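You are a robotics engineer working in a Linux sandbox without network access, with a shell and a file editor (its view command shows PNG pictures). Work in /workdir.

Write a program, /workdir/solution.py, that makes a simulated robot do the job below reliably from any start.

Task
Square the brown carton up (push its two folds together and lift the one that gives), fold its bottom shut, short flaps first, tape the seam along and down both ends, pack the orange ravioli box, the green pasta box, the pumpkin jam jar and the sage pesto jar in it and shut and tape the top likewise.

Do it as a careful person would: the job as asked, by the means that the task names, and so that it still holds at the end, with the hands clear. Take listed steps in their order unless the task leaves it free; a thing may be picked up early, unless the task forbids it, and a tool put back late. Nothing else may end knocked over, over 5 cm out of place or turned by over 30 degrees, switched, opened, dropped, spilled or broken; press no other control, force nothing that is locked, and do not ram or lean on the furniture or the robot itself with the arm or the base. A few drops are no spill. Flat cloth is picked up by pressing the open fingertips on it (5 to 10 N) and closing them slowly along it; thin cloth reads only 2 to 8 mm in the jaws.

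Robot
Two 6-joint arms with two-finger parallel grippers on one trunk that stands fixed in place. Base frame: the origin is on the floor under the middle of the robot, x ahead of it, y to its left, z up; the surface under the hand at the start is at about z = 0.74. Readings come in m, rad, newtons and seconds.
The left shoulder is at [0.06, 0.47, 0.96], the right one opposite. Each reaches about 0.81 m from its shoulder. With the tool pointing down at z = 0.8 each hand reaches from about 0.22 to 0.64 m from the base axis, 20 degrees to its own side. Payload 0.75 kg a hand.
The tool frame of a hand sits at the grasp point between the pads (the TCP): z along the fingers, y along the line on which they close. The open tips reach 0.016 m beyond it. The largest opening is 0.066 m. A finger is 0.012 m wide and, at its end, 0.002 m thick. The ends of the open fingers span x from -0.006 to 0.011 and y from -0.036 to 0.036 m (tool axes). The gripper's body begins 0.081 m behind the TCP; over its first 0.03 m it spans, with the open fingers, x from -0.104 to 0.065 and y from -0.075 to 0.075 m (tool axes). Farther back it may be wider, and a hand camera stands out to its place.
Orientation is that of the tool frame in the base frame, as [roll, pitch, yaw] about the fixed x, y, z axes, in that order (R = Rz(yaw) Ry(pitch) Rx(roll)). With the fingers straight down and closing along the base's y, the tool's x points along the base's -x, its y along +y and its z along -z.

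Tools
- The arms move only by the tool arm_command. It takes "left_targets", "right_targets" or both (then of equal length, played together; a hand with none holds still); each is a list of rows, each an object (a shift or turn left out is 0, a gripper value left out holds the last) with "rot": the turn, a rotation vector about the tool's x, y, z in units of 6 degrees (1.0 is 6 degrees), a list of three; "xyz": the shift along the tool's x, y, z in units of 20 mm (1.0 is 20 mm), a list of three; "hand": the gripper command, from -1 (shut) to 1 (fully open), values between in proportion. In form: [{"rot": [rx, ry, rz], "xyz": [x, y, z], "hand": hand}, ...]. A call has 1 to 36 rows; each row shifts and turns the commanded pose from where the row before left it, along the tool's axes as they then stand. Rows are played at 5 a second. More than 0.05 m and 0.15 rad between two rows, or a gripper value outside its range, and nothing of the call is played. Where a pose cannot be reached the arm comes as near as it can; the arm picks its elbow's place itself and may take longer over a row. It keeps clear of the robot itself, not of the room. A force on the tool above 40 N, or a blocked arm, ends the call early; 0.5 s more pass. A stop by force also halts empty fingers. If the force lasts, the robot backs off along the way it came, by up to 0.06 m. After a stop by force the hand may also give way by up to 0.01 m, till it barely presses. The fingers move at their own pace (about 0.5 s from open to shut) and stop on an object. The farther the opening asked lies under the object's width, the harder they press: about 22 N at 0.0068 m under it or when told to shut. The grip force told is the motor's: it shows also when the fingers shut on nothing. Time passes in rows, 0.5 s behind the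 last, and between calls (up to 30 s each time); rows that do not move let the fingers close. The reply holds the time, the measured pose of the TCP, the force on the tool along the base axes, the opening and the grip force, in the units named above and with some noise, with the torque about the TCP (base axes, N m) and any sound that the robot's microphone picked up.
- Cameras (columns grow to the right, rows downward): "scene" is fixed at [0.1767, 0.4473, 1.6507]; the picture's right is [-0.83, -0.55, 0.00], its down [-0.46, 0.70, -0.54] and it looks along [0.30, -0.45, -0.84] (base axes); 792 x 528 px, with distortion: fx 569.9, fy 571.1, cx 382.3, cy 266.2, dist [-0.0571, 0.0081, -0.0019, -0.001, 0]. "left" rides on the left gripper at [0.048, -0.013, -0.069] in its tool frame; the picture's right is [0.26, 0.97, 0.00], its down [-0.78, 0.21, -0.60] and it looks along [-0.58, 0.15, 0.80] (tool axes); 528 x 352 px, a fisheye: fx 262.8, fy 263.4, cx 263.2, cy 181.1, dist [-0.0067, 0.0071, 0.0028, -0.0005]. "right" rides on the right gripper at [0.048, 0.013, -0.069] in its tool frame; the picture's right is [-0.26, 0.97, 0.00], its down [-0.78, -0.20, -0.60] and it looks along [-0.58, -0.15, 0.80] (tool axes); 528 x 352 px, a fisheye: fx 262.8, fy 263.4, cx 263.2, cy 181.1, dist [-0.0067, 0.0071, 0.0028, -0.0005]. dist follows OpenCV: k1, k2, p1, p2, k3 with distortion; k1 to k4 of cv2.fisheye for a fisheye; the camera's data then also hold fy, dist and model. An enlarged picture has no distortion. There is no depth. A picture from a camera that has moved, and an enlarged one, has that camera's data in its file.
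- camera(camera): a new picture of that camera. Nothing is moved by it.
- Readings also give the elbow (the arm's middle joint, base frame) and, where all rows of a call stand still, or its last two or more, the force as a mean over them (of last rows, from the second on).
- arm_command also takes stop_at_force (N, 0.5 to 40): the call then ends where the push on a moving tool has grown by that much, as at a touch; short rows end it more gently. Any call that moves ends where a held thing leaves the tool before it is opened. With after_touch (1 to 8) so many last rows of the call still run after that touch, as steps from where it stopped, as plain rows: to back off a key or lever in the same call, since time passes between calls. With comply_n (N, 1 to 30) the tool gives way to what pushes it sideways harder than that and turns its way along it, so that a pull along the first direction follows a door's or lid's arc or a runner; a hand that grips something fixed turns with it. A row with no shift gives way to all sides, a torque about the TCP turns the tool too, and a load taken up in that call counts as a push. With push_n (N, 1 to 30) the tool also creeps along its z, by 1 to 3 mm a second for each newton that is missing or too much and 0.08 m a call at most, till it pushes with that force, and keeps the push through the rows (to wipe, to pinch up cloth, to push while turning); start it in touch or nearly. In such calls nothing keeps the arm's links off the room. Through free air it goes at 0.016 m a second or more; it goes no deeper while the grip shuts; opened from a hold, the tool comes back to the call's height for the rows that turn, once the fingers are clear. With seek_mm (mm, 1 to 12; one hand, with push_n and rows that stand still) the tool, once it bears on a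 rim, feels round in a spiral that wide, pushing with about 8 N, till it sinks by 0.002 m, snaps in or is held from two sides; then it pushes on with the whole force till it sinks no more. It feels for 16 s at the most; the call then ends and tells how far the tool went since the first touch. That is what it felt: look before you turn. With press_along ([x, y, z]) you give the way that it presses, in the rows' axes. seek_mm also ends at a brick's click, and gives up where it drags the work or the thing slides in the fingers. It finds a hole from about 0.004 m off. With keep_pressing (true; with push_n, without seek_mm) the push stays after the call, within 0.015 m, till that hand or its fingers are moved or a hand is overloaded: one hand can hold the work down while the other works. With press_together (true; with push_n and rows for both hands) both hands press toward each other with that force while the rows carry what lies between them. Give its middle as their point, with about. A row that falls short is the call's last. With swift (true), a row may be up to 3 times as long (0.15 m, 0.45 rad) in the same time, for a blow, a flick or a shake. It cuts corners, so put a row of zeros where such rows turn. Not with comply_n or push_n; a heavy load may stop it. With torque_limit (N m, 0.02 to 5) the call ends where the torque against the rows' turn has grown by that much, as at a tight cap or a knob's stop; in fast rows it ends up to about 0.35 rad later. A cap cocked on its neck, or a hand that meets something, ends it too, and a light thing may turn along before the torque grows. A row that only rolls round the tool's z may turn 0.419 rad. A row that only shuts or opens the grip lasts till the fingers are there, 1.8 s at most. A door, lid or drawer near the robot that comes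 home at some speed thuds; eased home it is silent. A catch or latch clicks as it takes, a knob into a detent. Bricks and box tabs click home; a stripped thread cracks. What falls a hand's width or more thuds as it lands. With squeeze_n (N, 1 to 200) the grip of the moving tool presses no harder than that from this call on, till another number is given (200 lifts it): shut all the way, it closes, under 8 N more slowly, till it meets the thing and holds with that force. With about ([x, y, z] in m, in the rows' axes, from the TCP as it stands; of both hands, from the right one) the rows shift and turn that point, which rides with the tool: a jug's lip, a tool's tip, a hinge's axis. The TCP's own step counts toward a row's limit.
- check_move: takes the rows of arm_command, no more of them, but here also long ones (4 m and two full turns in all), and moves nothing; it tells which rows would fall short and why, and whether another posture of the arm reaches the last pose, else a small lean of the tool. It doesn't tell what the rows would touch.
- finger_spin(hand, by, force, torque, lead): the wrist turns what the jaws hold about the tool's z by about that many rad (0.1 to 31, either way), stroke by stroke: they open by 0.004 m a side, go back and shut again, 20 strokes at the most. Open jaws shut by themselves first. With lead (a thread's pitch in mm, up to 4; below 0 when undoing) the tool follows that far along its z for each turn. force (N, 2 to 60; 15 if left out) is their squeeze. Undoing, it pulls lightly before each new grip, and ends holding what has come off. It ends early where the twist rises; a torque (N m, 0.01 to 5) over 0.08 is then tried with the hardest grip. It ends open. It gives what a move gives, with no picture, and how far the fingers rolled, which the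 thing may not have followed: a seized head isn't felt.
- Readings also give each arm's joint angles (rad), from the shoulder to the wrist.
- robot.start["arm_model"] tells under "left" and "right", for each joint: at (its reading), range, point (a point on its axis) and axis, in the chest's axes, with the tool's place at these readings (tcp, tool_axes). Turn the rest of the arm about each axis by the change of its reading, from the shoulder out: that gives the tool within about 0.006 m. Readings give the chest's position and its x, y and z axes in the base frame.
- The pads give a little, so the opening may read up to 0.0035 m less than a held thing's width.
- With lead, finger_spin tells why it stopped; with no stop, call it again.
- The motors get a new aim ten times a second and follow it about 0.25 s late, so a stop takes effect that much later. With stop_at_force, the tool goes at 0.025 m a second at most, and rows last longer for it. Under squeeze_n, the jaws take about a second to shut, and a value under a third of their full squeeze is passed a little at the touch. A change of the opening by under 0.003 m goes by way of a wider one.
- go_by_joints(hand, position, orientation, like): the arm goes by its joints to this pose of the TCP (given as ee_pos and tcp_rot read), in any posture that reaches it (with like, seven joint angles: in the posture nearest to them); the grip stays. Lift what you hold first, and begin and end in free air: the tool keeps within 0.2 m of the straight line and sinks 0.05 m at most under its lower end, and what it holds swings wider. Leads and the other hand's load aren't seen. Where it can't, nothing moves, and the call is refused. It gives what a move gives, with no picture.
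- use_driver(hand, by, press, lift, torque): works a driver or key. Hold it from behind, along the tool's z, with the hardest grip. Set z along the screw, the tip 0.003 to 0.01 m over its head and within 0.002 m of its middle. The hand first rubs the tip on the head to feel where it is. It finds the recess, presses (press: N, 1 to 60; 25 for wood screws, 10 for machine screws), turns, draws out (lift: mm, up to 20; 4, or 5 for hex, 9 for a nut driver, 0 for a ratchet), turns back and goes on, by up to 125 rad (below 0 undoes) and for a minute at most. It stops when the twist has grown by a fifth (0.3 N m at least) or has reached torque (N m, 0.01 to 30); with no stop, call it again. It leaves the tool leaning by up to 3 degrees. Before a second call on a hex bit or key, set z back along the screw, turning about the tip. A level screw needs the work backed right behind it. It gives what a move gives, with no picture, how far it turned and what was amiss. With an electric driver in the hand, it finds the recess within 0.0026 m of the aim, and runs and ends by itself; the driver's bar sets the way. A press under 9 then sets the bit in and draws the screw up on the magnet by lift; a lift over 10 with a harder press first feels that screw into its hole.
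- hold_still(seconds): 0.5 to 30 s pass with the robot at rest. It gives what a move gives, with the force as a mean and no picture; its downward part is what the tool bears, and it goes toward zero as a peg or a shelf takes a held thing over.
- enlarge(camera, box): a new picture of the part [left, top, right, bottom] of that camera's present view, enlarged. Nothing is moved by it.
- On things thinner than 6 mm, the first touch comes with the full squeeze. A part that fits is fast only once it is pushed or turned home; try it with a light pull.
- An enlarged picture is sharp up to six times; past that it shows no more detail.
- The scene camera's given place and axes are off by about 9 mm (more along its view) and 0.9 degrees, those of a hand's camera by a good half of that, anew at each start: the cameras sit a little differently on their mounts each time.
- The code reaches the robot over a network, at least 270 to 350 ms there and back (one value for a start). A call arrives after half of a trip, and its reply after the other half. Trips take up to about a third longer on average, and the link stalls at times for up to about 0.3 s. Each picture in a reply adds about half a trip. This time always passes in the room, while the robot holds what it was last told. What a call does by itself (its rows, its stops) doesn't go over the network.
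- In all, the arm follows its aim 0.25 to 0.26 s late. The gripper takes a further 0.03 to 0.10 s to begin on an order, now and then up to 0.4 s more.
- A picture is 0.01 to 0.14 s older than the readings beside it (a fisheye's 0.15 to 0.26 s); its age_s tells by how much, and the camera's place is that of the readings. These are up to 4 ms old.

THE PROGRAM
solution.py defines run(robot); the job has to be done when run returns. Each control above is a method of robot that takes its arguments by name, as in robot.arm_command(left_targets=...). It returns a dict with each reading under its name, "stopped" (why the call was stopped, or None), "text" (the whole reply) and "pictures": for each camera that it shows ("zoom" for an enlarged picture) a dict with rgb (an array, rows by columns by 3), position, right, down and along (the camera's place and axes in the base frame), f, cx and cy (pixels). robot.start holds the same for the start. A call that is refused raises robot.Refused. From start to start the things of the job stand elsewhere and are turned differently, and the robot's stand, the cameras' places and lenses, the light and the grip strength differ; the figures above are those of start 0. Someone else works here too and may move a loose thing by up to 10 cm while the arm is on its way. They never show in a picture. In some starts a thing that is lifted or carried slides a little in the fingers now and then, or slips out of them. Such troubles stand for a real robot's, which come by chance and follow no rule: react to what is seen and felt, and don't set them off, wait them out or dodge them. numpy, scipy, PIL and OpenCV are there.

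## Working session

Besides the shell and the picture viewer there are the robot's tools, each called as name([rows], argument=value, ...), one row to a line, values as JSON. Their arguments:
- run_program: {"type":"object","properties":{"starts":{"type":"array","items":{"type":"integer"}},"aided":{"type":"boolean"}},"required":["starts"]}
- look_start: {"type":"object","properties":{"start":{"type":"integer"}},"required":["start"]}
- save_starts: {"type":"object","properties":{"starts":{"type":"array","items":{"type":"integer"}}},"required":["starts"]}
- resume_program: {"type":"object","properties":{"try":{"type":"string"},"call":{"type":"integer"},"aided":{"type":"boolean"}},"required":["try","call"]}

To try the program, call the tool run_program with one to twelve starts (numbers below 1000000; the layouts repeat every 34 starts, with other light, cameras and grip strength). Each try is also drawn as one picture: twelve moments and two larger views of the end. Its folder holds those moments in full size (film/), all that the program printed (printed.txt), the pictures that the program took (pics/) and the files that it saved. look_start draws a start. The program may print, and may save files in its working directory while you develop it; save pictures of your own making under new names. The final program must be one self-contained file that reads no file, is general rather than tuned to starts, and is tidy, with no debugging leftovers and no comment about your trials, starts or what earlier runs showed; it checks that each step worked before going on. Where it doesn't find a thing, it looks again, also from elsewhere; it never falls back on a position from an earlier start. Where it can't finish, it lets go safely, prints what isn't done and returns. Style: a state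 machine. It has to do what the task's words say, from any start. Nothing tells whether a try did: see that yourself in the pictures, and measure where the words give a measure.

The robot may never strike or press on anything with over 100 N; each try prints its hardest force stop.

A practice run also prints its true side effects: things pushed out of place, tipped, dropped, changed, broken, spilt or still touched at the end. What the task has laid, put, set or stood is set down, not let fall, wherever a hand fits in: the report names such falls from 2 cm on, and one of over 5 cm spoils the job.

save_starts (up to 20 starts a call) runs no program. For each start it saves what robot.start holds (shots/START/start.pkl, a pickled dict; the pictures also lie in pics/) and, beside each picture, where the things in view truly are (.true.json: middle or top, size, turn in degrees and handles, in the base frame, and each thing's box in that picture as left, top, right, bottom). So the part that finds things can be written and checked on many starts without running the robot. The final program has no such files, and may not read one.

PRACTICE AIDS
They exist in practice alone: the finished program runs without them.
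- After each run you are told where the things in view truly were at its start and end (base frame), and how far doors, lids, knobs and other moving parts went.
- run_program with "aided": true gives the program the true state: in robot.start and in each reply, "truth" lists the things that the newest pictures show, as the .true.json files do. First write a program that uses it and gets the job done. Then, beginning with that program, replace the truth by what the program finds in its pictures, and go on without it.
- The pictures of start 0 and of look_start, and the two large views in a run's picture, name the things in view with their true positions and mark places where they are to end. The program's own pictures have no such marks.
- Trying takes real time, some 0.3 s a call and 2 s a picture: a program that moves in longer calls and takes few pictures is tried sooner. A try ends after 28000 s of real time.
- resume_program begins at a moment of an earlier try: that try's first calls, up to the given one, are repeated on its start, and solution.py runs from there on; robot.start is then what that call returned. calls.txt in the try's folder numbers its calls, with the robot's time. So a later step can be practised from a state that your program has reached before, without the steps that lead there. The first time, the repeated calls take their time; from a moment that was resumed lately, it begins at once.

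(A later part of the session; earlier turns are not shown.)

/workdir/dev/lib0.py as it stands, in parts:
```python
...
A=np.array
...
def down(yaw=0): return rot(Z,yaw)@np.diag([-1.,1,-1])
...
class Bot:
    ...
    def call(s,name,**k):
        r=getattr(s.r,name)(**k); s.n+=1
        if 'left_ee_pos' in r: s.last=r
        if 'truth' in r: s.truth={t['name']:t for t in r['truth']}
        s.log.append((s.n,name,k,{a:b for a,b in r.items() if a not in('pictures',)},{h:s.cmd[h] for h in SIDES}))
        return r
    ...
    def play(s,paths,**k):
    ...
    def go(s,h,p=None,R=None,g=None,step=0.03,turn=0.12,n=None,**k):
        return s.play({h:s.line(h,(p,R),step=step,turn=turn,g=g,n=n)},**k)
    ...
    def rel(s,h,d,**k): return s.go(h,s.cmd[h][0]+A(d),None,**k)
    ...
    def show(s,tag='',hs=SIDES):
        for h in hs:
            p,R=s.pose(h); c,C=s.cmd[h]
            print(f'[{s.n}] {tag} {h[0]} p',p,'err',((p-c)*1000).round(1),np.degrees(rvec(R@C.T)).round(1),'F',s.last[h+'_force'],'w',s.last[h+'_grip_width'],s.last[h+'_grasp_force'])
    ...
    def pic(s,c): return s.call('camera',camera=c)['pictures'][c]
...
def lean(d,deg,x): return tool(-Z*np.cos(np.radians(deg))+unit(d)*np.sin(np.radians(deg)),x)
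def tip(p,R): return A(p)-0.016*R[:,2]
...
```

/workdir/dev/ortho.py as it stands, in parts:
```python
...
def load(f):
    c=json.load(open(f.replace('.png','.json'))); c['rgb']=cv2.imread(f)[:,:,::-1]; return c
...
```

```bash
cd /workdir && ls && ls runs dev && cat mk && cat dev/lib0.py
```

```text
__pycache__
dev
mk
pics
runs
shots
solution.py
start0
tmp
dev:
e1.py
e2.py
e3.py
e4.py
e5.py
e6.py
lib0.py
mont.py
ortho.py

runs:
003_start1
004_start33
005_start2
006_start2
007_start2
008_start2
009_start11
010_start11
011_start11
012_start11
013_start11
#!/usr/bin/env python3
# mk [-r RUN CALL] files...
import sys,glob,pickle,py_compile,os
os.chdir('/workdir')
from scipy.spatial.transform import Rotation as Rot
a=sys.argv[1:]; head=''
if a[0]=='-r':
    run=sorted(glob.glob(f'runs/{a[1]}*'))[-1]; n=int(a[2]); a=a[3:]
    e=[e for e in pickle.load(open(run+'/log.pkl','rb')) if e[0]==n][0]
    st={h:(p.tolist(),Rot.from_matrix(R).as_rotvec().tolist()) for h,(p,R) in e[4].items()}
    if e[3].get('stopped'):
        for h in st:
            if h+'_targets' in e[2]: st[h]=(e[3][h+'_ee_pos'],Rot.from_euler('xyz',e[3][h+'_tcp_rot']).as_rotvec().tolist())
    st['n']=n; head=f'RESUME={st}\n'; print(run,e[1])
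open('solution.py','w').write(head+open('dev/lib0.py').read()+''.join(open(f).read() for f in a))
py_compile.compile('solution.py',doraise=True)
import time, pickle, json
import numpy as np, cv2
from scipy.spatial.transform import Rotation as Rot
np.set_printoptions(precision=4, suppress=True, linewidth=160)
A=np.array
X,Y,Z=np.eye(3)
def unit(v): v=A(v,float); return v/np.linalg.norm(v)
def rot(axis,deg): return Rot.from_rotvec(unit(axis)*np.radians(deg)).as_matrix()
def rvec(R): return Rot.from_matrix(R).as_rotvec()
def rmat(v): return Rot.from_rotvec(v).as_matrix()
def tool(z,x):
    z=unit(z); x=unit(A(x,float)-z*(z@A(x,float))); return np.c_[x,np.cross(z,x),z]
def down(yaw=0): return rot(Z,yaw)@np.diag([-1.,1,-1])
SIDES=('left','right')
class Bot:
    def __init__(s,robot):
        s.r=robot; s.last=robot.start; s.cmd={}; s.grip={}; s.n=0; s.log=[]
        for h in SIDES: s.sync(h); s.grip[h]=None
        try:
            st=RESUME
            for h in SIDES: s.cmd[h]=(A(st[h][0]),rmat(st[h][1]))
            s.n=st['n']
        except NameError: pass
    def pose(s,h): return A(s.last[h+'_ee_pos']),Rot.from_euler('xyz',s.last[h+'_tcp_rot']).as_matrix()
    def sync(s,h): s.cmd[h]=s.pose(h)
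    def call(s,name,**k):
        r=getattr(s.r,name)(**k); s.n+=1
        if 'left_ee_pos' in r: s.last=r
        if 'truth' in r: s.truth={t['name']:t for t in r['truth']}
        s.log.append((s.n,name,k,{a:b for a,b in r.items() if a not in('pictures',)},{h:s.cmd[h] for h in SIDES}))
        return r
    def save(s): pickle.dump(s.log,open('log.pkl','wb'))
    def play(s,paths,**k):
        n=max(len(p) for p in paths.values()); r=None
        for i in range(0,n,36):
            kw=dict(k)
            for h,path in paths.items():
                path=list(path)+[path[-1]]*(n-len(path)); rows=[]
                p,R=s.cmd[h]
                for q,Q,g in path[i:i+36]:
                    row={'xyz':(R.T@(q-p)/0.02).tolist(),'rot':(rvec(R.T@Q)/np.radians(6)).tolist()}
                    if g is not None: row['hand']=float(g)
                    rows.append(row); p,R=q,Q
                kw[h+'_targets']=rows; s.cmd[h]=(p,R)
            r=s.call('arm_command',**kw)
            if 'out of reach' in r['text']:
                print('  REACH',s.n,[l[:150] for l in r['text'].split('\n') if 'out of reach' in l])
                for h in paths: s.sync(h)
                break
            snd=[l for l in r['text'].split('\n') if not l.startswith(('left','right','chest','clock','stopped'))]
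            if snd: print('  NOTE',s.n,snd)
            if r['stopped']:
                print('  STOP',s.n,r['stopped'][:110])
                for h in paths: s.sync(h)
                break
        return r
    def line(s,h,*way,step=0.03,turn=0.12,g=None,n=None):
        p,R=s.cmd[h]; out=[]
        for q,Q in way:
            q=p if q is None else A(q,float); Q=R if Q is None else Q
            w=rvec(R.T@Q); m=n or max(1,int(np.ceil(max(np.linalg.norm(q-p)/step,np.linalg.norm(w)/turn))))
            out+=[(p+(q-p)*i/m,R@rmat(w*i/m),g) for i in range(1,m+1)]; p,R=q,Q
        return out
    def go(s,h,p=None,R=None,g=None,step=0.03,turn=0.12,n=None,**k):
        return s.play({h:s.line(h,(p,R),step=step,turn=turn,g=g,n=n)},**k)
    def go2(s,l,r,step=0.03,turn=0.12,gl=None,gr=None,**k):
        n=max(len(s.line('left',l,step=step,turn=turn)),len(s.line('right',r,step=step,turn=turn)))
        return s.play({'left':s.line('left',l,n=n,g=gl),'right':s.line('right',r,n=n,g=gr)},**k)
    def rel(s,h,d,**k): return s.go(h,s.cmd[h][0]+A(d),None,**k)
    def hand(s,h,g,n=3,**k): return s.play({h:[(*s.cmd[h],g)]*n},**k)
    def show(s,tag='',hs=SIDES):
        for h in hs:
            p,R=s.pose(h); c,C=s.cmd[h]
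            print(f'[{s.n}] {tag} {h[0]} p',p,'err',((p-c)*1000).round(1),np.degrees(rvec(R@C.T)).round(1),'F',s.last[h+'_force'],'w',s.last[h+'_grip_width'],s.last[h+'_grasp_force'])
    def state(s): print('STATE',s.n,'RESUME=',{h:(s.cmd[h][0].round(5).tolist(),rvec(s.cmd[h][1]).round(5).tolist()) for h in SIDES})
    def pic(s,c): return s.call('camera',camera=c)['pictures'][c]
    def zoom(s,c,box): return s.call('enlarge',camera=c,box=[float(b) for b in box])['pictures']['zoom']
    def zoom_at(s,p,size,cam=None):
        c=cam or SCENE; u=project(c,p)[0]; d=(A(p)-c['position'])@c['along']; hh=size/2*c['f']/d; w=hh*1.5
        w=min(w,396); hh=min(hh,264); u=[np.clip(u[0],w,792-w),np.clip(u[1],hh,528-hh)]
        return s.zoom('scene',[u[0]-w,u[1]-hh,u[0]+w,u[1]+hh])
def project(c,P):
    P=np.atleast_2d(A(P,float))-A(c['position']); x=P@A(c['right']); y=P@A(c['down']); z=P@A(c['along'])
    fy=c.get('fy',c['f']); m=c.get('model')
    if m=='fisheye':
        r=np.hypot(x,y)+1e-12; t=np.arctan2(r,z); k=c['dist']; t2=t*t
        d=t*(1+t2*(k[0]+t2*(k[1]+t2*(k[2]+t2*k[3]))))/r; x,y=x*d,y*d
    else:
        x,y=x/z,y/z
        if m=='radial':
            k1,k2,p1,p2,k3=c['dist']; r2=x*x+y*y; d=1+r2*(k1+r2*(k2+r2*k3))
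            x,y=x*d+2*p1*x*y+p2*(r2+2*x*x),y*d+p1*(r2+2*y*y)+2*p2*x*y
    return np.c_[c['f']*x+c['cx'],fy*y+c['cy']]
def rays(c,uv):
    uv=np.atleast_2d(A(uv,float)); K=A([[c['f'],0,c['cx']],[0,c.get('fy',c['f']),c['cy']],[0,0,1]]); m=c.get('model')
    if m=='fisheye': n=cv2.fisheye.undistortPoints(uv[:,None],K,A(c['dist'],float))[:,0]
    else: n=cv2.undistortPoints(uv[:,None],K,A(c['dist'],float) if m=='radial' else None)[:,0]
    d=n[:,:1]*A(c['right'])+n[:,1:]*A(c['down'])+A(c['along']); return d/np.linalg.norm(d,axis=1)[:,None]
def on_plane(c,uv,z):
    d=rays(c,uv); o=A(c['position']); return o+d*((z-o[2])/d[:,2])[:,None]
def run(robot):
    global SCENE
    b=Bot(robot)
    b.truth={t['name']:t for t in robot.start.get('truth',[])}
    SCENE=robot.start['pictures'].get('scene') or b.pic('scene')
    try: main(b)
    finally: b.save()
SH={'left':A([0.06,0.47,0.96]),'right':A([0.06,-0.47,0.96])}
def reach(h,p,R): return np.linalg.norm(A(p)-0.1997*R[:,2]-SH[h])
def servo(b,h,p,R=None,it=2,g=None,**k):
    p=A(p,float); b.go(h,p,R,g=g,**k)
    for i in range(it):
        e=p-b.pose(h)[0]
        if np.linalg.norm(e)<0.002: break
        b.rel(h,e,n=2)
def walls(b,tag='',c='scene'):
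    if c: b.pic(c)
    t=b.truth; s=''
    for n,x in t.items():
        if 'now' in x: s+=f" {''.join(w[0] for w in n.split()[2:])}={x['now']:.0f}"
    x=t.get('brown carton')
    print(f'[{b.n}] {tag}:',s,'|',x and (x['centre'],x['yaw'],x['tilt']))
def lean(d,deg,x): return tool(-Z*np.cos(np.radians(deg))+unit(d)*np.sin(np.radians(deg)),x)
def tip(p,R): return A(p)-0.016*R[:,2]
def tipof(b,h): p,R=b.pose(h); return p+0.016*R[:,2]
HOLD={}
def sethold(beta,gx0=-0.05,piv=0.0):
    G=ry(np.radians(beta))@np.diag([-1.,1,-1]); HOLD['G']=G; HOLD['r']=G@A([0.1415-gx0,-0.0338,0])+A([0,0,piv])
def gunpose(c,t,alpha,d=-Z):
    a=np.radians(alpha); gx=np.cos(a)*d+np.sin(a)*t; gz=-np.cross(d,t); R=np.c_[gx,np.cross(gz,gx),gz]@HOLD['G'].T
    return A(c)-R@HOLD['r'],R
def roller(b): p,R=b.pose('right'); return p+R@HOLD['r']
def inhand(b,tag=''):
    g=b.truth.get('red tape gun')
    if not g: print(tag,'gun unseen'); return
    p,R=b.pose('right'); c=R.T@(A(g['centre'])-p); hd=R.T@(A(g['handles'][0])-p); d=c-hd
    print(f'[{b.n}] {tag} gun in hand c',c,'beta',round(np.degrees(np.arctan2(d[2],-d[0])),1),'twist',round(np.degrees(np.arcsin(d[1]/np.linalg.norm(d)))-10,1),'tilt',g['tilt'],'yaw',g['yaw'])
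def gunt(b,tag=''):
    g=b.truth.get('red tape gun'); print(f'[{b.n}]',tag,'gun',g and {k:g[k] for k in g if k not in('name','size')})
LO=A([-3.054,-1.815,0.035,-3.054,-1.8326,-3.054]); HI=A([3.054,1.2217,3.107,3.054,2.199,3.054])
def rx(a): return rmat([a,0,0])
def ry(a): return rmat([0,a,0])
def rz(a): return rmat([0,0,a])
R0=ry(-np.pi/2)@np.diag([-1.,1,-1])
def fk(h,q,full=False):
    m=1 if h=='right' else -1; B=rz(m*q[0]); e=SH[h]+B@ry(q[1])@A([0.06,0,0.3]); F=B@ry(q[1]+q[2]-np.pi/2); w=e+0.3*F[:,0]
    R=F@rx(m*q[3])@ry(q[4])@rx(m*q[5])@R0; p=w+0.1997*R[:,2]
    return (p,R,e,w) if full else (p,R)
def joints(b,h): q=b.last[h+'_joint angles']; return A(q[:2]+q[3:])
def ik(h,p,R,near=None):
    m=1 if h=='right' else -1; w=A(p)-0.1997*R[:,2]-SH[h]; r=np.hypot(w[0],w[1]); d=np.linalg.norm(w); a=np.hypot(0.06,0.3)
    if d>a+0.3-1e-4: return None
    az=np.arctan2(w[1],w[0]); up=np.arctan2(w[2],r)+np.arccos((a*a+d*d-0.09)/(2*a*d)); q2=np.pi/2-up-np.arctan2(0.06,0.3)
    pit=np.arctan2(a*np.sin(up)-w[2],r-a*np.cos(up)); M=(rz(az)@ry(pit)).T@R@R0.T
    q6=np.arccos(np.clip(M[0,0],-1,1)); q5=np.arctan2(M[1,0],-M[2,0]); q7=np.arctan2(M[0,1],M[0,2]); wr=lambda x:(x+np.pi)%(2*np.pi)-np.pi
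    s=[A([m*az,q2,pit-q2+np.pi/2,m*q5,q6,m*q7]),A([m*az,q2,pit-q2+np.pi/2,m*wr(q5+np.pi),-q6,m*wr(q7+np.pi)])]
    if near is None: return s
    for q in s: q[[3,5]]=near[[3,5]]+wr(q[[3,5]]-near[[3,5]])
    return min(s,key=lambda q:np.abs(q-near).sum())
def margin(q): return min((q-LO).min(),(HI-q).min())
def jpath(b,h,q1,g=None,step=0.03,turn=0.11,q0=None):
    q0=ik(h,*b.cmd[h],near=joints(b,h)) if q0 is None else q0
    P=[fk(h,q0+(q1-q0)*s) for s in np.linspace(0,1,21)]
    n=int(np.ceil(20*max(max(np.linalg.norm(a[0]-c[0])/step,np.linalg.norm(rvec(a[1].T@c[1]))/turn) for a,c in zip(P,P[1:]))))
    return [(*fk(h,q0+(q1-q0)*i/n),g) for i in range(1,n+1)]
def jgo(b,h,p,R,g=None,**k):
    q=ik(h,p,R)[0]; print('  jgo',h,q.round(2)); return b.play({h:jpath(b,h,q,g,**k)})
def jac(h,q):
    p,R=fk(h,q); J=np.zeros((6,6))
    for i in range(6):
        d=q.copy(); d[i]+=1e-5; a,B=fk(h,d); J[:,i]=np.r_[a-p,rvec(B@R.T)]/1e-5
    return J
```

View /workdir/start0/pics/000_scene.png

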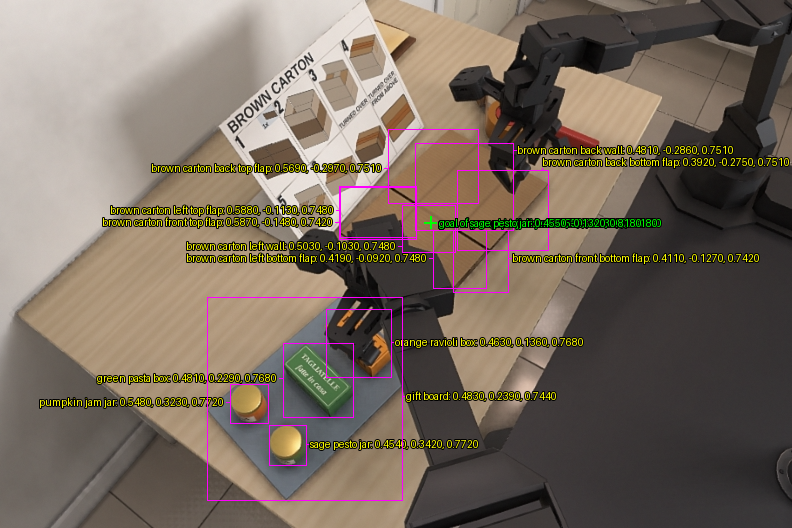

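```bash
cd /workdir && python3 -c "
import json,glob
f=sorted(glob.glob('shots/2/pics/*scene*.true.json'))[0]
d=json.load(open(f))
for t in (d if isinstance(d,list) else d.get('things',d)): print(t)
"; cat dev/e2.py; cat dev/e3.py; cat runs/008_start2/printed.txt | tail -40; ls runs/008_start2 runs/008_start2/film
```

```text
{'name': 'brown carton', 'centre': [0.475, -0.11, 0.742], 'size': [0.22, 0.101, 0.004], 'yaw': -90.0, 'tilt': 0, 'foot_top_z': [0.74, 0.743]}
{'name': 'orange ravioli box', 'centre': [0.513, 0.098, 0.768], 'size': [0.11, 0.052, 0.04], 'yaw': -179.0, 'tilt': 0, 'foot_top_z': [0.748, 0.788], 'box': [344, 221, 401, 262]}
{'name': 'brown carton inside', 'top': [0.43, -0.11, 0.818], 'size': [0.208, 0.138], 'yaw': -90.0}
{'name': 'green pasta box', 'centre': [0.511, 0.193, 0.768], 'size': [0.11, 0.052, 0.04], 'yaw': -179.0, 'tilt': 0, 'foot_top_z': [0.748, 0.788], 'box': [332, 196, 386, 233]}
{'name': 'pumpkin jam jar', 'centre': [0.557, 0.299, 0.772], 'size': [0.05, 0.05, 0.048], 'yaw': -179.0, 'tilt': 0, 'foot_top_z': [0.748, 0.796], 'box': [354, 182, 375, 197]}
{'name': 'sage pesto jar', 'centre': [0.461, 0.297, 0.772], 'size': [0.05, 0.05, 0.048], 'yaw': -179.0, 'tilt': 0, 'foot_top_z': [0.748, 0.796], 'box': [322, 178, 337, 205]}
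{'name': 'brown carton left bottom flap', 'centre': [0.39, -0.075, 0.748], 'handles': [[0.36, -0.099, 0.749]], 'moves': 'turns', 'axis': [0.0, -1.0, 0.03], 'pivot': [0.428, -0.075, 0.748], 'now': 0.0, 'shut_open': [90.0, 0.0], 'box': [310, 290, 370, 357]}
{'name': 'brown carton front bottom flap', 'centre': [0.386, -0.11, 0.742], 'handles': [[0.356, -0.074, 0.742]], 'moves': 'turns', 'axis': [0.0, 1.0, 0.0], 'pivot': [0.424, -0.11, 0.742], 'now': 0.0, 'shut_open': [90.0, 0.0], 'box': [308, 301, 368, 394]}
{'name': 'brown carton back bottom flap', 'centre': [0.386, -0.26, 0.751], 'handles': [[0.356, -0.296, 0.751]], 'moves': 'turns', 'axis': [0.0, -1.0, 0.0], 'pivot': [0.424, -0.26, 0.751], 'now': 0.0, 'shut_open': [90.0, 0.0], 'box': [328, 348, 412, 475]}
{'name': 'brown carton left wall', 'centre': [0.475, -0.075, 0.748], 'moves': 'turns', 'axis': [-1.0, 0.0, 0.0], 'pivot': [0.475, -0.15, 0.749], 'now': 2.0, 'shut_open': [90.0, 0.0], 'box': [347, 279, 419, 346]}
{'name': 'gift board', 'centre': [0.511, 0.203, 0.744], 'size': [0.2, 0.3, 0.008], 'yaw': -179.0, 'tilt': 0, 'foot_top_z': [0.74, 0.748], 'box': [307, 176, 424, 275]}
{'name': 'brown carton right bottom flap', 'centre': [0.39, -0.295, 0.744], 'handles': [[0.36, -0.271, 0.744]], 'moves': 'turns', 'axis': [0.0, 1.0, -0.03], 'pivot': [0.428, -0.295, 0.744], 'now': -0.0, 'shut_open': [90.0, 0.0], 'box': [366, 459, 412, 475]}
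{'name': 'brown carton back wall', 'centre': [0.475, -0.26, 0.751], 'moves': 'turns', 'axis': [-1.0, 0.0, 0.0], 'pivot': [0.475, -0.37, 0.749], 'now': 178.0, 'shut_open': [90.0, 0.0], 'box': [368, 331, 476, 461]}
{'name': 'brown carton right wall', 'centre': [0.475, -0.295, 0.744], 'moves': 'turns', 'axis': [-1.0, 0.0, 0.0], 'pivot': [0.475, -0.22, 0.743], 'now': 2.0, 'shut_open': [90.0, 0.0], 'box': [415, 441, 472, 461]}
{'name': 'brown carton left top flap', 'centre': [0.56, -0.075, 0.748], 'handles': [[0.59, -0.075, 0.748]], 'moves': 'turns', 'axis': [0.0, 1.0, -0.03], 'pivot': [0.522, -0.075, 0.748], 'now': 0.0, 'shut_open': [90.0, 0.0], 'box': [393, 271, 457, 332]}
{'name': 'brown carton front top flap', 'centre': [0.564, -0.11, 0.742], 'handles': [[0.594, -0.11, 0.742]], 'moves': 'turns', 'axis': [0.0, -1.0, 0.0], 'pivot': [0.526, -0.11, 0.742], 'now': 0.0, 'shut_open': [90.0, 0.0], 'box': [419, 271, 458, 333]}
def main(b):
    t=b.truth['brown carton']; c=A(t['centre']); c[2]=0.74; u=rot(Z,t['yaw']+90)@X; v=np.cross(Z,u)
    RL=lean(-v,18,v); RR=lean(v,10,-v)
    pl=c+v*0.13; pr=c-v*0.28
    print(reach('left',tip(pl,RL),RL),reach('right',tip(pr,RR),RR))
    b.go2((tip(pl+Z*0.15,RL),RL),(tip(pr+Z*0.15,RR),RR),gl=0.2,gr=0.2)
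    b.go2((tip(pl+Z*0.01,RL),RL),(tip(pr+Z*0.01,RR),RR)); b.show('lo')
    for i in range(4):
        b.go2((b.cmd['left'][0]-Z*0.006,None),(b.cmd['right'][0]-Z*0.006,None),n=2); b.show('dn')
    b.pic('left'); b.pic('right')
    b.go2((b.cmd['left'][0]+Z*0.006,None),(b.cmd['right'][0]+Z*0.006,None),n=2); b.show('up')
    for i in range(6):
        b.go2((b.cmd['left'][0]-v*0.008,None),(b.cmd['right'][0]+v*0.008,None),n=2); b.show('in')
        if i>1: walls(b,'in')
    b.pic('left'); b.pic('right')
def main(b):
    cam=A(SCENE['position']); p=A([0.42,-0.33,1.0]); d=unit(p-cam); print(cam,d)
    z=unit(-Z-d*(d@-Z)); s=np.cross(z,d)
    b.go('left',[0.3,0.3,1.05])
    for x,g in ((s,1),(d,1),(d,-1)):
        R=tool(z,x if (x@X)<0 else -x)
        b.go('right',p,R,g=g); b.show('',['right'])
        q,Q=b.pose('right'); c=b.zoom_at(q-Q[:,2]*0.11,0.3)
        im=c['rgb'].copy()
        ax=Q[:,0] if x is s else Q[:,1]
        for i in range(-6,7):
            for j in range(-12,2):
                u=project(c,q+ax*i*0.02+Q[:,2]*j*0.02)[0]
                cv2.circle(im,(int(u[0]),int(u[1])),2 if i and j else 3,(255,0,0) if i>0 else (0,255,0) if i else (0,0,255),-1)
        cv2.imwrite(f'g{b.n}.png',im[:,::-1 if 0 else 1,::-1])
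[18] 4 l p [0.5001 0.0054 0.7632] err [25.1 16.5 14.4] [ 0.7 -2.1  1.2] F [15.3, 0.6, 15.8] w 0.0398 0.0
[18] 4 r p [ 0.4785 -0.377   0.758 ] err [  3.5 -20.6  -7.5] [-0.5  0.6 -2.5] F [5.2, -15.5, -1.0] w 0.0402 1.5
[19] 8 l p [0.4966 0.0065 0.7631] err [21.6 13.6 12.7] [ 0.4 -1.6  1.3] F [15.9, -1.6, 14.1] w 0.0397 0.1
[19] 8 r p [ 0.4742 -0.376   0.7608] err [ -0.8 -16.6 -14.4] [-0.4  1.8 -2.3] F [7.8, -12.3, -6.9] w 0.0399 1.0
[20] 8:  lw=2 ltf=-0 bw=178 rbf=-0 lbf=0 ftf=0 btf=0 bbf=0 fbf=0 | ([0.472, -0.11, 0.744], -91.0, 1)
[21] 14 l p [0.4922 0.0084 0.7631] err [17.2  9.5 10.3] [ 0.1 -1.2  1.6] F [16.6, -5.1, 12.4] w 0.0398 0.1
[21] 14 r p [ 0.474  -0.3736  0.7762] err [ -1.  -11.  -13.4] [-0.2  1.7 -1.7] F [9.9, -7.9, -5.7] w 0.0401 0.5
[22] 22 l p [0.4876 0.0106 0.763 ] err [12.6  5.7  7.8] [ 0.  -0.6  1.6] F [15.1, -8.5, 9.1] w 0.0399 0.0
[22] 22 r p [ 0.4704 -0.3701  0.7936] err [ -4.6  -7.5 -14.6] [-0.1  2.2 -1. ] F [3.2, -5.8, -5.6] w 0.0401 0.1
[23] 22:  rw=2 lw=2 ltf=-0 bw=178 rbf=-0 ftf=0 lbf=0 btf=0 bbf=0 | ([0.464, -0.106, 0.753], -90.0, 5)
[24] 32 l p [0.4882 0.013  0.7629] err [13.2  7.8  7.8] [ 0.4 -0.7  1.9] F [14.4, -4.9, 10.4] w 0.0401 0.1
[24] 32 r p [ 0.4707 -0.3643  0.815 ] err [ -4.3 -12.8 -14.9] [-0.6  2.4 -1. ] F [-1.0, -10.9, -5.3] w 0.0396 0.0
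[25] 45 l p [0.494  0.0207 0.7639] err [19.  13.8  9.5] [ 0.7 -0.7  2. ] F [13.6, 2.4, 12.9] w 0.0401 0.1
[25] 45 r p [ 0.4733 -0.353   0.8404] err [ -1.7 -21.2 -14.4] [-1.3  2.1 -1.6] F [-1.7, -15.3, -4.1] w 0.0396 0.0
[26] 45:  rw=2 lw=2 ltf=-0 rtf=0 bw=178 rbf=-0 ftf=0 lbf=0 btf=0 bbf=0 | ([0.468, -0.096, 0.768], -91.0, 12)
[27] 60 l p [0.4988 0.0258 0.7661] err [23.8 17.1 12.7] [ 0.4 -0.4  3.2] F [13.4, 6.4, 15.9] w 0.0398 0.1
[27] 60 r p [ 0.4813 -0.3438  0.864 ] err [  6.3 -41.  -13. ] [-2.5  1.3 -1.6] F [-2.7, -27.2, 0.1] w 0.0396 0.1
  STOP 28 stopped in row 5 (right hand): the force on the tool passed its limit at 40 N (the readings are from after the stop); the commanded pose is now the measured one
[28] 75 l p [0.5013 0.0263 0.7727] err [0. 0. 0.] [0. 0. 0.] F [-7.7, 4.7, 3.4] w 0.0401 0.1
[28] 75 r p [ 0.4953 -0.3445  0.8835] err [0. 0. 0.] [0. 0. 0.] F [3.4, 1.5, 2.3] w 0.0399 0.0
[29] 90 l p [0.5023 0.0158 0.7882] err [27.3  3.9 37.5] [-1.8 -3.6  1.3] F [5.7, 7.1, 21.3] w 0.0399 0.3
[29] 90 r p [ 0.4762 -0.2384  0.9005] err [ 1.2 -5.6  4.7] [ 0.2 -0.8 -0.5] F [-9.6, -8.0, 1.7] w 0.0403 0.1
[30] 90:  lw=93 rw=93 ltf=-0 rtf=0 lbf=0 bw=87 rbf=-0 btf=0 ftf=1 bbf=0 | ([0.478, -0.111, 0.756], -93.0, 7)
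[34] free:  lw=38 ltf=-0 lbf=0 bw=142 btf=0 rw=38 bbf=0 fbf=1 rtf=0 rbf=-0 | None
[36] free:  lw=38 ltf=-0 lbf=0 bw=142 btf=0 rw=38 bbf=0 fbf=1 rtf=0 rbf=-0 | None
runs/008_start2:
calls.txt
film
film.png
log.pkl
pics
printed.txt
solution.py

runs/008_start2/film:
00_0s.png
01_5s.png
02_10s.png
03_18s.png
04_21s.png
05_24s.png
06_28s.png
07_36s.png
08_36s.png
09_46s.png
10_47s.png
11_47s.png
```

```bash
cd /workdir && cat dev/mont.py; cat runs/008_start2/calls.txt | tail -22; ls runs/008_start2/pics; python3 - <<'E'
s=open('/workdir/runs/008_start2/solution.py').read()
print(s[s.index('def main'):])
E
python3 dev/mont.py 008 3 520 'film/0[5-9]*' 'film/10*'
```

```text
import sys,glob
from PIL import Image,ImageDraw
# mont.py run cols width patterns...
run=sorted(glob.glob(f'/workdir/runs/{sys.argv[1]}*'))[-1] if sys.argv[1]!='.' else sorted(glob.glob('/workdir/runs/*'))[-1]
cols=int(sys.argv[2]); w=int(sys.argv[3]); fs=[]
for p in sys.argv[4:]: fs+=sorted(glob.glob(f'{run}/pics/{p}*.png') or glob.glob(f'{run}/{p}*.png'))
h=w*2//3; W=Image.new('RGB',(cols*w,h*((len(fs)+cols-1)//cols)))
for j,f in enumerate(fs):
    im=Image.open(f).convert('RGB'); k=min(w/im.width,h/im.height); im=im.resize((int(im.width*k),int(im.height*k)),Image.LANCZOS)
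    ImageDraw.Draw(im).text((2,2),f.split('/')[-1][:-4],fill=(0,255,0),font_size=14); W.paste(im,((j%cols)*w,(j//cols)*h))
W.save('/workdir/tmp/a.png'); print(run,len(fs))
15 16.5 s camera
16 17.7 s arm_command
17 18.1 s camera
18 19.7 s arm_command
19 20.9 s arm_command
20 21.3 s camera
21 22.7 s arm_command
22 24.1 s arm_command
23 24.4 s camera
24 26.2 s arm_command
25 27.8 s arm_command
26 28.1 s camera
27 30.1 s arm_command
28 32.1 s arm_command
29 35.9 s arm_command
30 36.2 s camera
31 36.7 s camera
32 37.1 s camera
33 39.9 s arm_command
34 40.2 s camera
35 46.3 s hold_still
36 46.6 s camera
021_scene.json
021_scene.png
024_scene.json
024_scene.png
027_scene.json
027_scene.png
030_scene.json
030_scene.png
035_scene.json
035_scene.png
036_left.json
036_left.png
037_right.json
037_right.png
039_scene.json
039_scene.png
042_scene.json
042_scene.png
def main(b):
    u,v=X,Y
    RR=b.cmd['right'][1]; p0=b.cmd['right'][0]; l0,L0=b.cmd['left']
    for th in (4,8,14,22,32,45,60,75,90):
        a=np.radians(th); RL=lean(-v,18+max(0,th-30)/60*30,v)
        pl=tip(l0+0.016*L0[:,2]+v*min(th/20,1)*0.02+Z*min(th/20,1)*0.008,RL)
        b.go2((pl,RL),(p0+0.14*((1-np.cos(a))*v+np.sin(a)*Z)+Z*0.008-v*min(th/20,1)*0.02,None),step=0.008); b.show(f'{th}'); 
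        if th in(8,22,45,90): walls(b,th)
    b.pic('left'); b.pic('right')
    b.rel('right',[0,-0.06,0.06],step=0.01); walls(b,'free')
    b.call('hold_still',seconds=5); walls(b,'free')

/workdir/runs/008_start2 6
```

View /workdir/tmp/a.png

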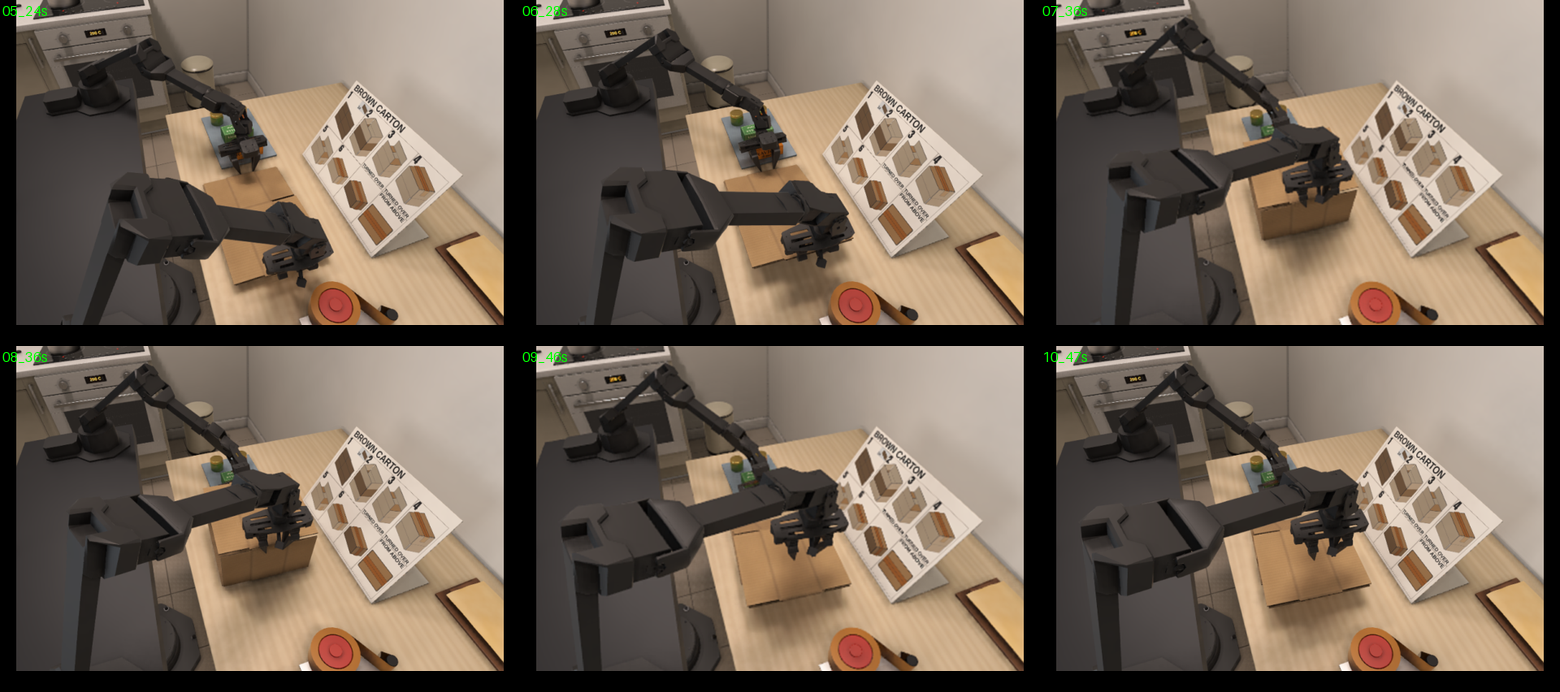

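```bash
cd /workdir && cat > dev/e7.py <<'E'
def lw(b,tag):
    b.pic('scene'); t=b.truth; x=t.get('brown carton'); n=[t[k]['now'] for k in('brown carton left wall','brown carton right wall') if k in t]
    bw=t.get('brown carton back wall',{})
    print(f'[{b.n}] t={b.last["clock"]:.0f}',tag,n,bw.get('now'),bw.get('pivot'),x and (x['centre'],x['tilt']))
    return n[0],A(bw['pivot'])
def main(b):
    u,v=X,Y
    lw(b,'start')
    b.call('hold_still',seconds=25); lw(b,'held')
    p0=b.cmd['right'][0]
    b.rel('right',[0,-0.10,0.0],step=0.005); b.rel('right',[0,-0.02,0.04]); th,C=lw(b,'free')
    # left hand: lean far away, tip on the table
    RL=lean(-v,55,-Z)
    b.go('left',tip([0.475,0.03,0.80],RL),RL); b.show('l',['left'])
    R=down(0)
    for goal in (110,130,150):
        th,C=lw(b,'before'); a=np.radians(th); B=C-0.15*(-np.cos(a)*v+np.sin(a)*Z)
        arc=lambda t,r:B+r*(-np.cos(np.radians(t))*v+np.sin(np.radians(t))*Z)
        b.go('right',arc(th,0.15)+v*0.012+Z*0.06,R,g=0.2)
        b.go('right',arc(th,0.15)+v*0.012+Z*0.02); b.show('on',['right'])
        for t in np.linspace(th,goal,4)[1:]:
            t0=th if t==np.linspace(th,goal,4)[1] else t1; t1=t
            b.play({'right':[(arc(s,0.15)+v*0.012+Z*0.016,R,None) for s in np.linspace(t0,t,6)]}); b.show('',['right']); lw(b,f'{t:.0f}')
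        b.rel('right',[0,0,0.08],step=0.01); lw(b,'free')
        break
E
./mk -r 008 29 dev/e7.py
```

```text
runs/008_start2 arm_command
```

resume_program(try="runs/008_start2", call=29, aided=true)

```text
start 2: the program ran to its end; ended at 87 s after 19 calls; force stops 1, the hardest at 40 N; side effects: none; picture: runs/014_start2/film.png
truly, at the start (base frame, m): brown carton middle [0.475, -0.11, 0.742], turned -90.0 degrees; orange ravioli box middle [0.513, 0.098, 0.768], turned -179.0 degrees; brown carton inside top [0.43, -0.11, 0.818], turned -90.0 degrees; green pasta box middle [0.511, 0.193, 0.768], turned -179.0 degrees; pumpkin jam jar middle [0.557, 0.299, 0.772], turned -179.0 degrees; sage pesto jar middle [0.461, 0.297, 0.772], turned -179.0 degrees; brown carton left bottom flap middle [0.39, -0.075, 0.748], turned to 0.0 degrees (shut 90.0, open 0.0); brown carton front bottom flap middle [0.386, -0.11, 0.742], turned to 0.0 degrees (shut 90.0, open 0.0); brown carton back bottom flap middle [0.386, -0.26, 0.751], turned to 0.0 degrees (shut 90.0, open 0.0); brown carton left wall middle [0.475, -0.075, 0.748], turned to 2.0 degrees (shut 90.0, open 0.0); gift board middle [0.511, 0.203, 0.744], turned -179.0 degrees; brown carton right bottom flap middle [0.39, -0.295, 0.744], turned to -0.0 degrees (shut 90.0, open 0.0); brown carton back wall middle [0.475, -0.26, 0.751], turned to 178.0 degrees (shut 90.0, open 0.0); brown carton right wall middle [0.475, -0.295, 0.744], turned to 2.0 degrees (shut 90.0, open 0.0); brown carton left top flap middle [0.56, -0.075, 0.748], turned to 0.0 degrees (shut 90.0, open 0.0); brown carton front top flap middle [0.564, -0.11, 0.742], turned to 0.0 degrees (shut 90.0, open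 0.0)
truly, at the end (base frame, m): brown carton middle [0.474, -0.112, 0.742], turned -92.0 degrees; orange ravioli box middle [0.493, 0.112, 0.768], turned 178.0 degrees; brown carton inside top [0.429, -0.111, 0.818], turned -92.0 degrees; green pasta box middle [0.51, 0.191, 0.768], turned -179.0 degrees; pumpkin jam jar middle [0.557, 0.297, 0.772], turned -179.0 degrees; brown carton left wall middle [0.476, -0.053, 0.799], turned to 46.0 degrees (shut 90.0, open 0.0); brown carton left bottom flap middle [0.391, -0.05, 0.799], turned to 0.0 degrees (shut 90.0, open 0.0); brown carton back wall middle [0.47, -0.216, 0.854], turned to 134.0 degrees (shut 90.0, open 0.0); brown carton left top flap middle [0.561, -0.056, 0.799], turned to -0.1 degrees (shut 90.0, open 0.0); brown carton back bottom flap middle [0.381, -0.213, 0.854], turned to 0.0 degrees (shut 90.0, open 0.0); brown carton back top flap middle [0.559, -0.219, 0.853], turned to 0.0 degrees (shut 90.0, open 0.0); gift board middle [0.51, 0.201, 0.744], turned -179.0 degrees; brown carton front bottom flap middle [0.385, -0.109, 0.742], turned to -0.0 degrees (shut 90.0, open 0.0); brown carton front top flap middle [0.562, -0.115, 0.742], turned to 1.1 degrees (shut 90.0, open 0.0); brown carton right wall middle [0.468, -0.276, 0.796], turned to 46.0 degrees (shut 90.0, open 0.0); brown carton right bottom flap middle [0.383, -0.272, 0.796], turned to -0.0 degrees (shut 90.0, open 0.0)
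truly, parts that move: brown carton left bottom flap turns from 90 (shut) to 0 (open) degrees: 0 at the start, 0 to 0 on the way, 0 at the end; brown carton front bottom flap turns from 90 (shut) to 0 (open) degrees: 0 at the start, 0 to 0 on the way, -0 at the end; brown carton back bottom flap turns from 90 (shut) to 0 (open) degrees: 0 at the start, 0 to 0 on the way, 0 at the end; brown carton left wall turns from 90 (shut) to 0 (open) degrees: 2 at the start, 2 to 95.3 on the way, 46 at the end; brown carton right bottom flap turns from 90 (shut) to 0 (open) degrees: -0 at the start, -0 to -0 on the way, -0 at the end; brown carton back wall turns from 90 (shut) to 0 (open) degrees: 178 at the start, 84.7 to 178 on the way, 134 at the end; brown carton right wall turns from 90 (shut) to 0 (open) degrees: 2 at the start, 2 to 95.3 on the way, 46 at the end; brown carton left top flap turns from 90 (shut) to 0 (open) degrees: 0 at the start, -0.1 to 0 on the way, -0.1 at the end
[31] t=36 start [93.4, 93.4] 86.6 [0.47, -0.231, 0.893] ([0.478, -0.111, 0.756], 7)
[33] t=63 held [95.3, 95.3] 84.7 [0.47, -0.228, 0.893] ([0.476, -0.113, 0.756], 8)
  NOTE 34 ['stops so far: 1, the hardest at 40 N']
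  NOTE 35 ['stops so far: 1, the hardest at 40 N']
[36] t=69 free [46.0, 46.0] 134.0 [0.466, -0.326, 0.852] ([0.474, -0.112, 0.742], 0)
  NOTE 37 ['stops so far: 1, the hardest at 40 N']
[37] l l p [0.473  0.0419 0.7953] err [ -2.   -1.2 -13.9] [ 1.   0.5 -0.5] F [10.5, -7.9, -6.6] w 0.0401 0.0
[38] t=71 before [46.0, 46.0] 134.0 [0.466, -0.326, 0.852] ([0.474, -0.112, 0.742], 0)
  NOTE 39 ['stops so far: 1, the hardest at 40 N']
  NOTE 40 ['stops so far: 1, the hardest at 40 N']
[40] on r p [ 0.4673 -0.3127  0.8786] err [1.3 1.3 6.6] [ 0.6 -0.9  0.1] F [2.1, 0.3, 3.9] w 0.0401 0.1
  NOTE 41 ['stops so far: 1, the hardest at 40 N']
[41]  r p [ 0.4644 -0.2687  0.8992] err [-1.6 -1.1  0.7] [ 0.4 -0.5  0. ] F [-10.8, -5.2, -0.8] w 0.0401 0.1
[42] t=78 67 [46.0, 46.0] 134.0 [0.466, -0.326, 0.852] ([0.474, -0.112, 0.742], 0)
  NOTE 43 ['stops so far: 1, the hardest at 40 N']
[43]  r p [ 0.4648 -0.2143  0.9107] err [-1.2 -1.   0.6] [ 0.4 -0.4  0. ] F [-11.2, -7.6, -1.5] w 0.0401 0.1
[44] t=81 89 [46.0, 46.0] 134.0 [0.466, -0.326, 0.852] ([0.474, -0.112, 0.742], 0)
  NOTE 45 ['stops so far: 1, the hardest at 40 N']
[45]  r p [ 0.4642 -0.1602  0.9027] err [-1.8 -1.7  1.6] [ 0.3 -0.4  0. ] F [-11.9, -9.4, -2.4] w 0.0401 0.0
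[46] t=84 110 [46.0, 46.0] 134.0 [0.466, -0.326, 0.852] ([0.474, -0.112, 0.742], 0)
  NOTE 47 ['stops so far: 1, the hardest at 40 N']
[48] t=86 free [46.0, 46.0] 134.0 [0.466, -0.326, 0.852] ([0.474, -0.112, 0.742], 0)
```

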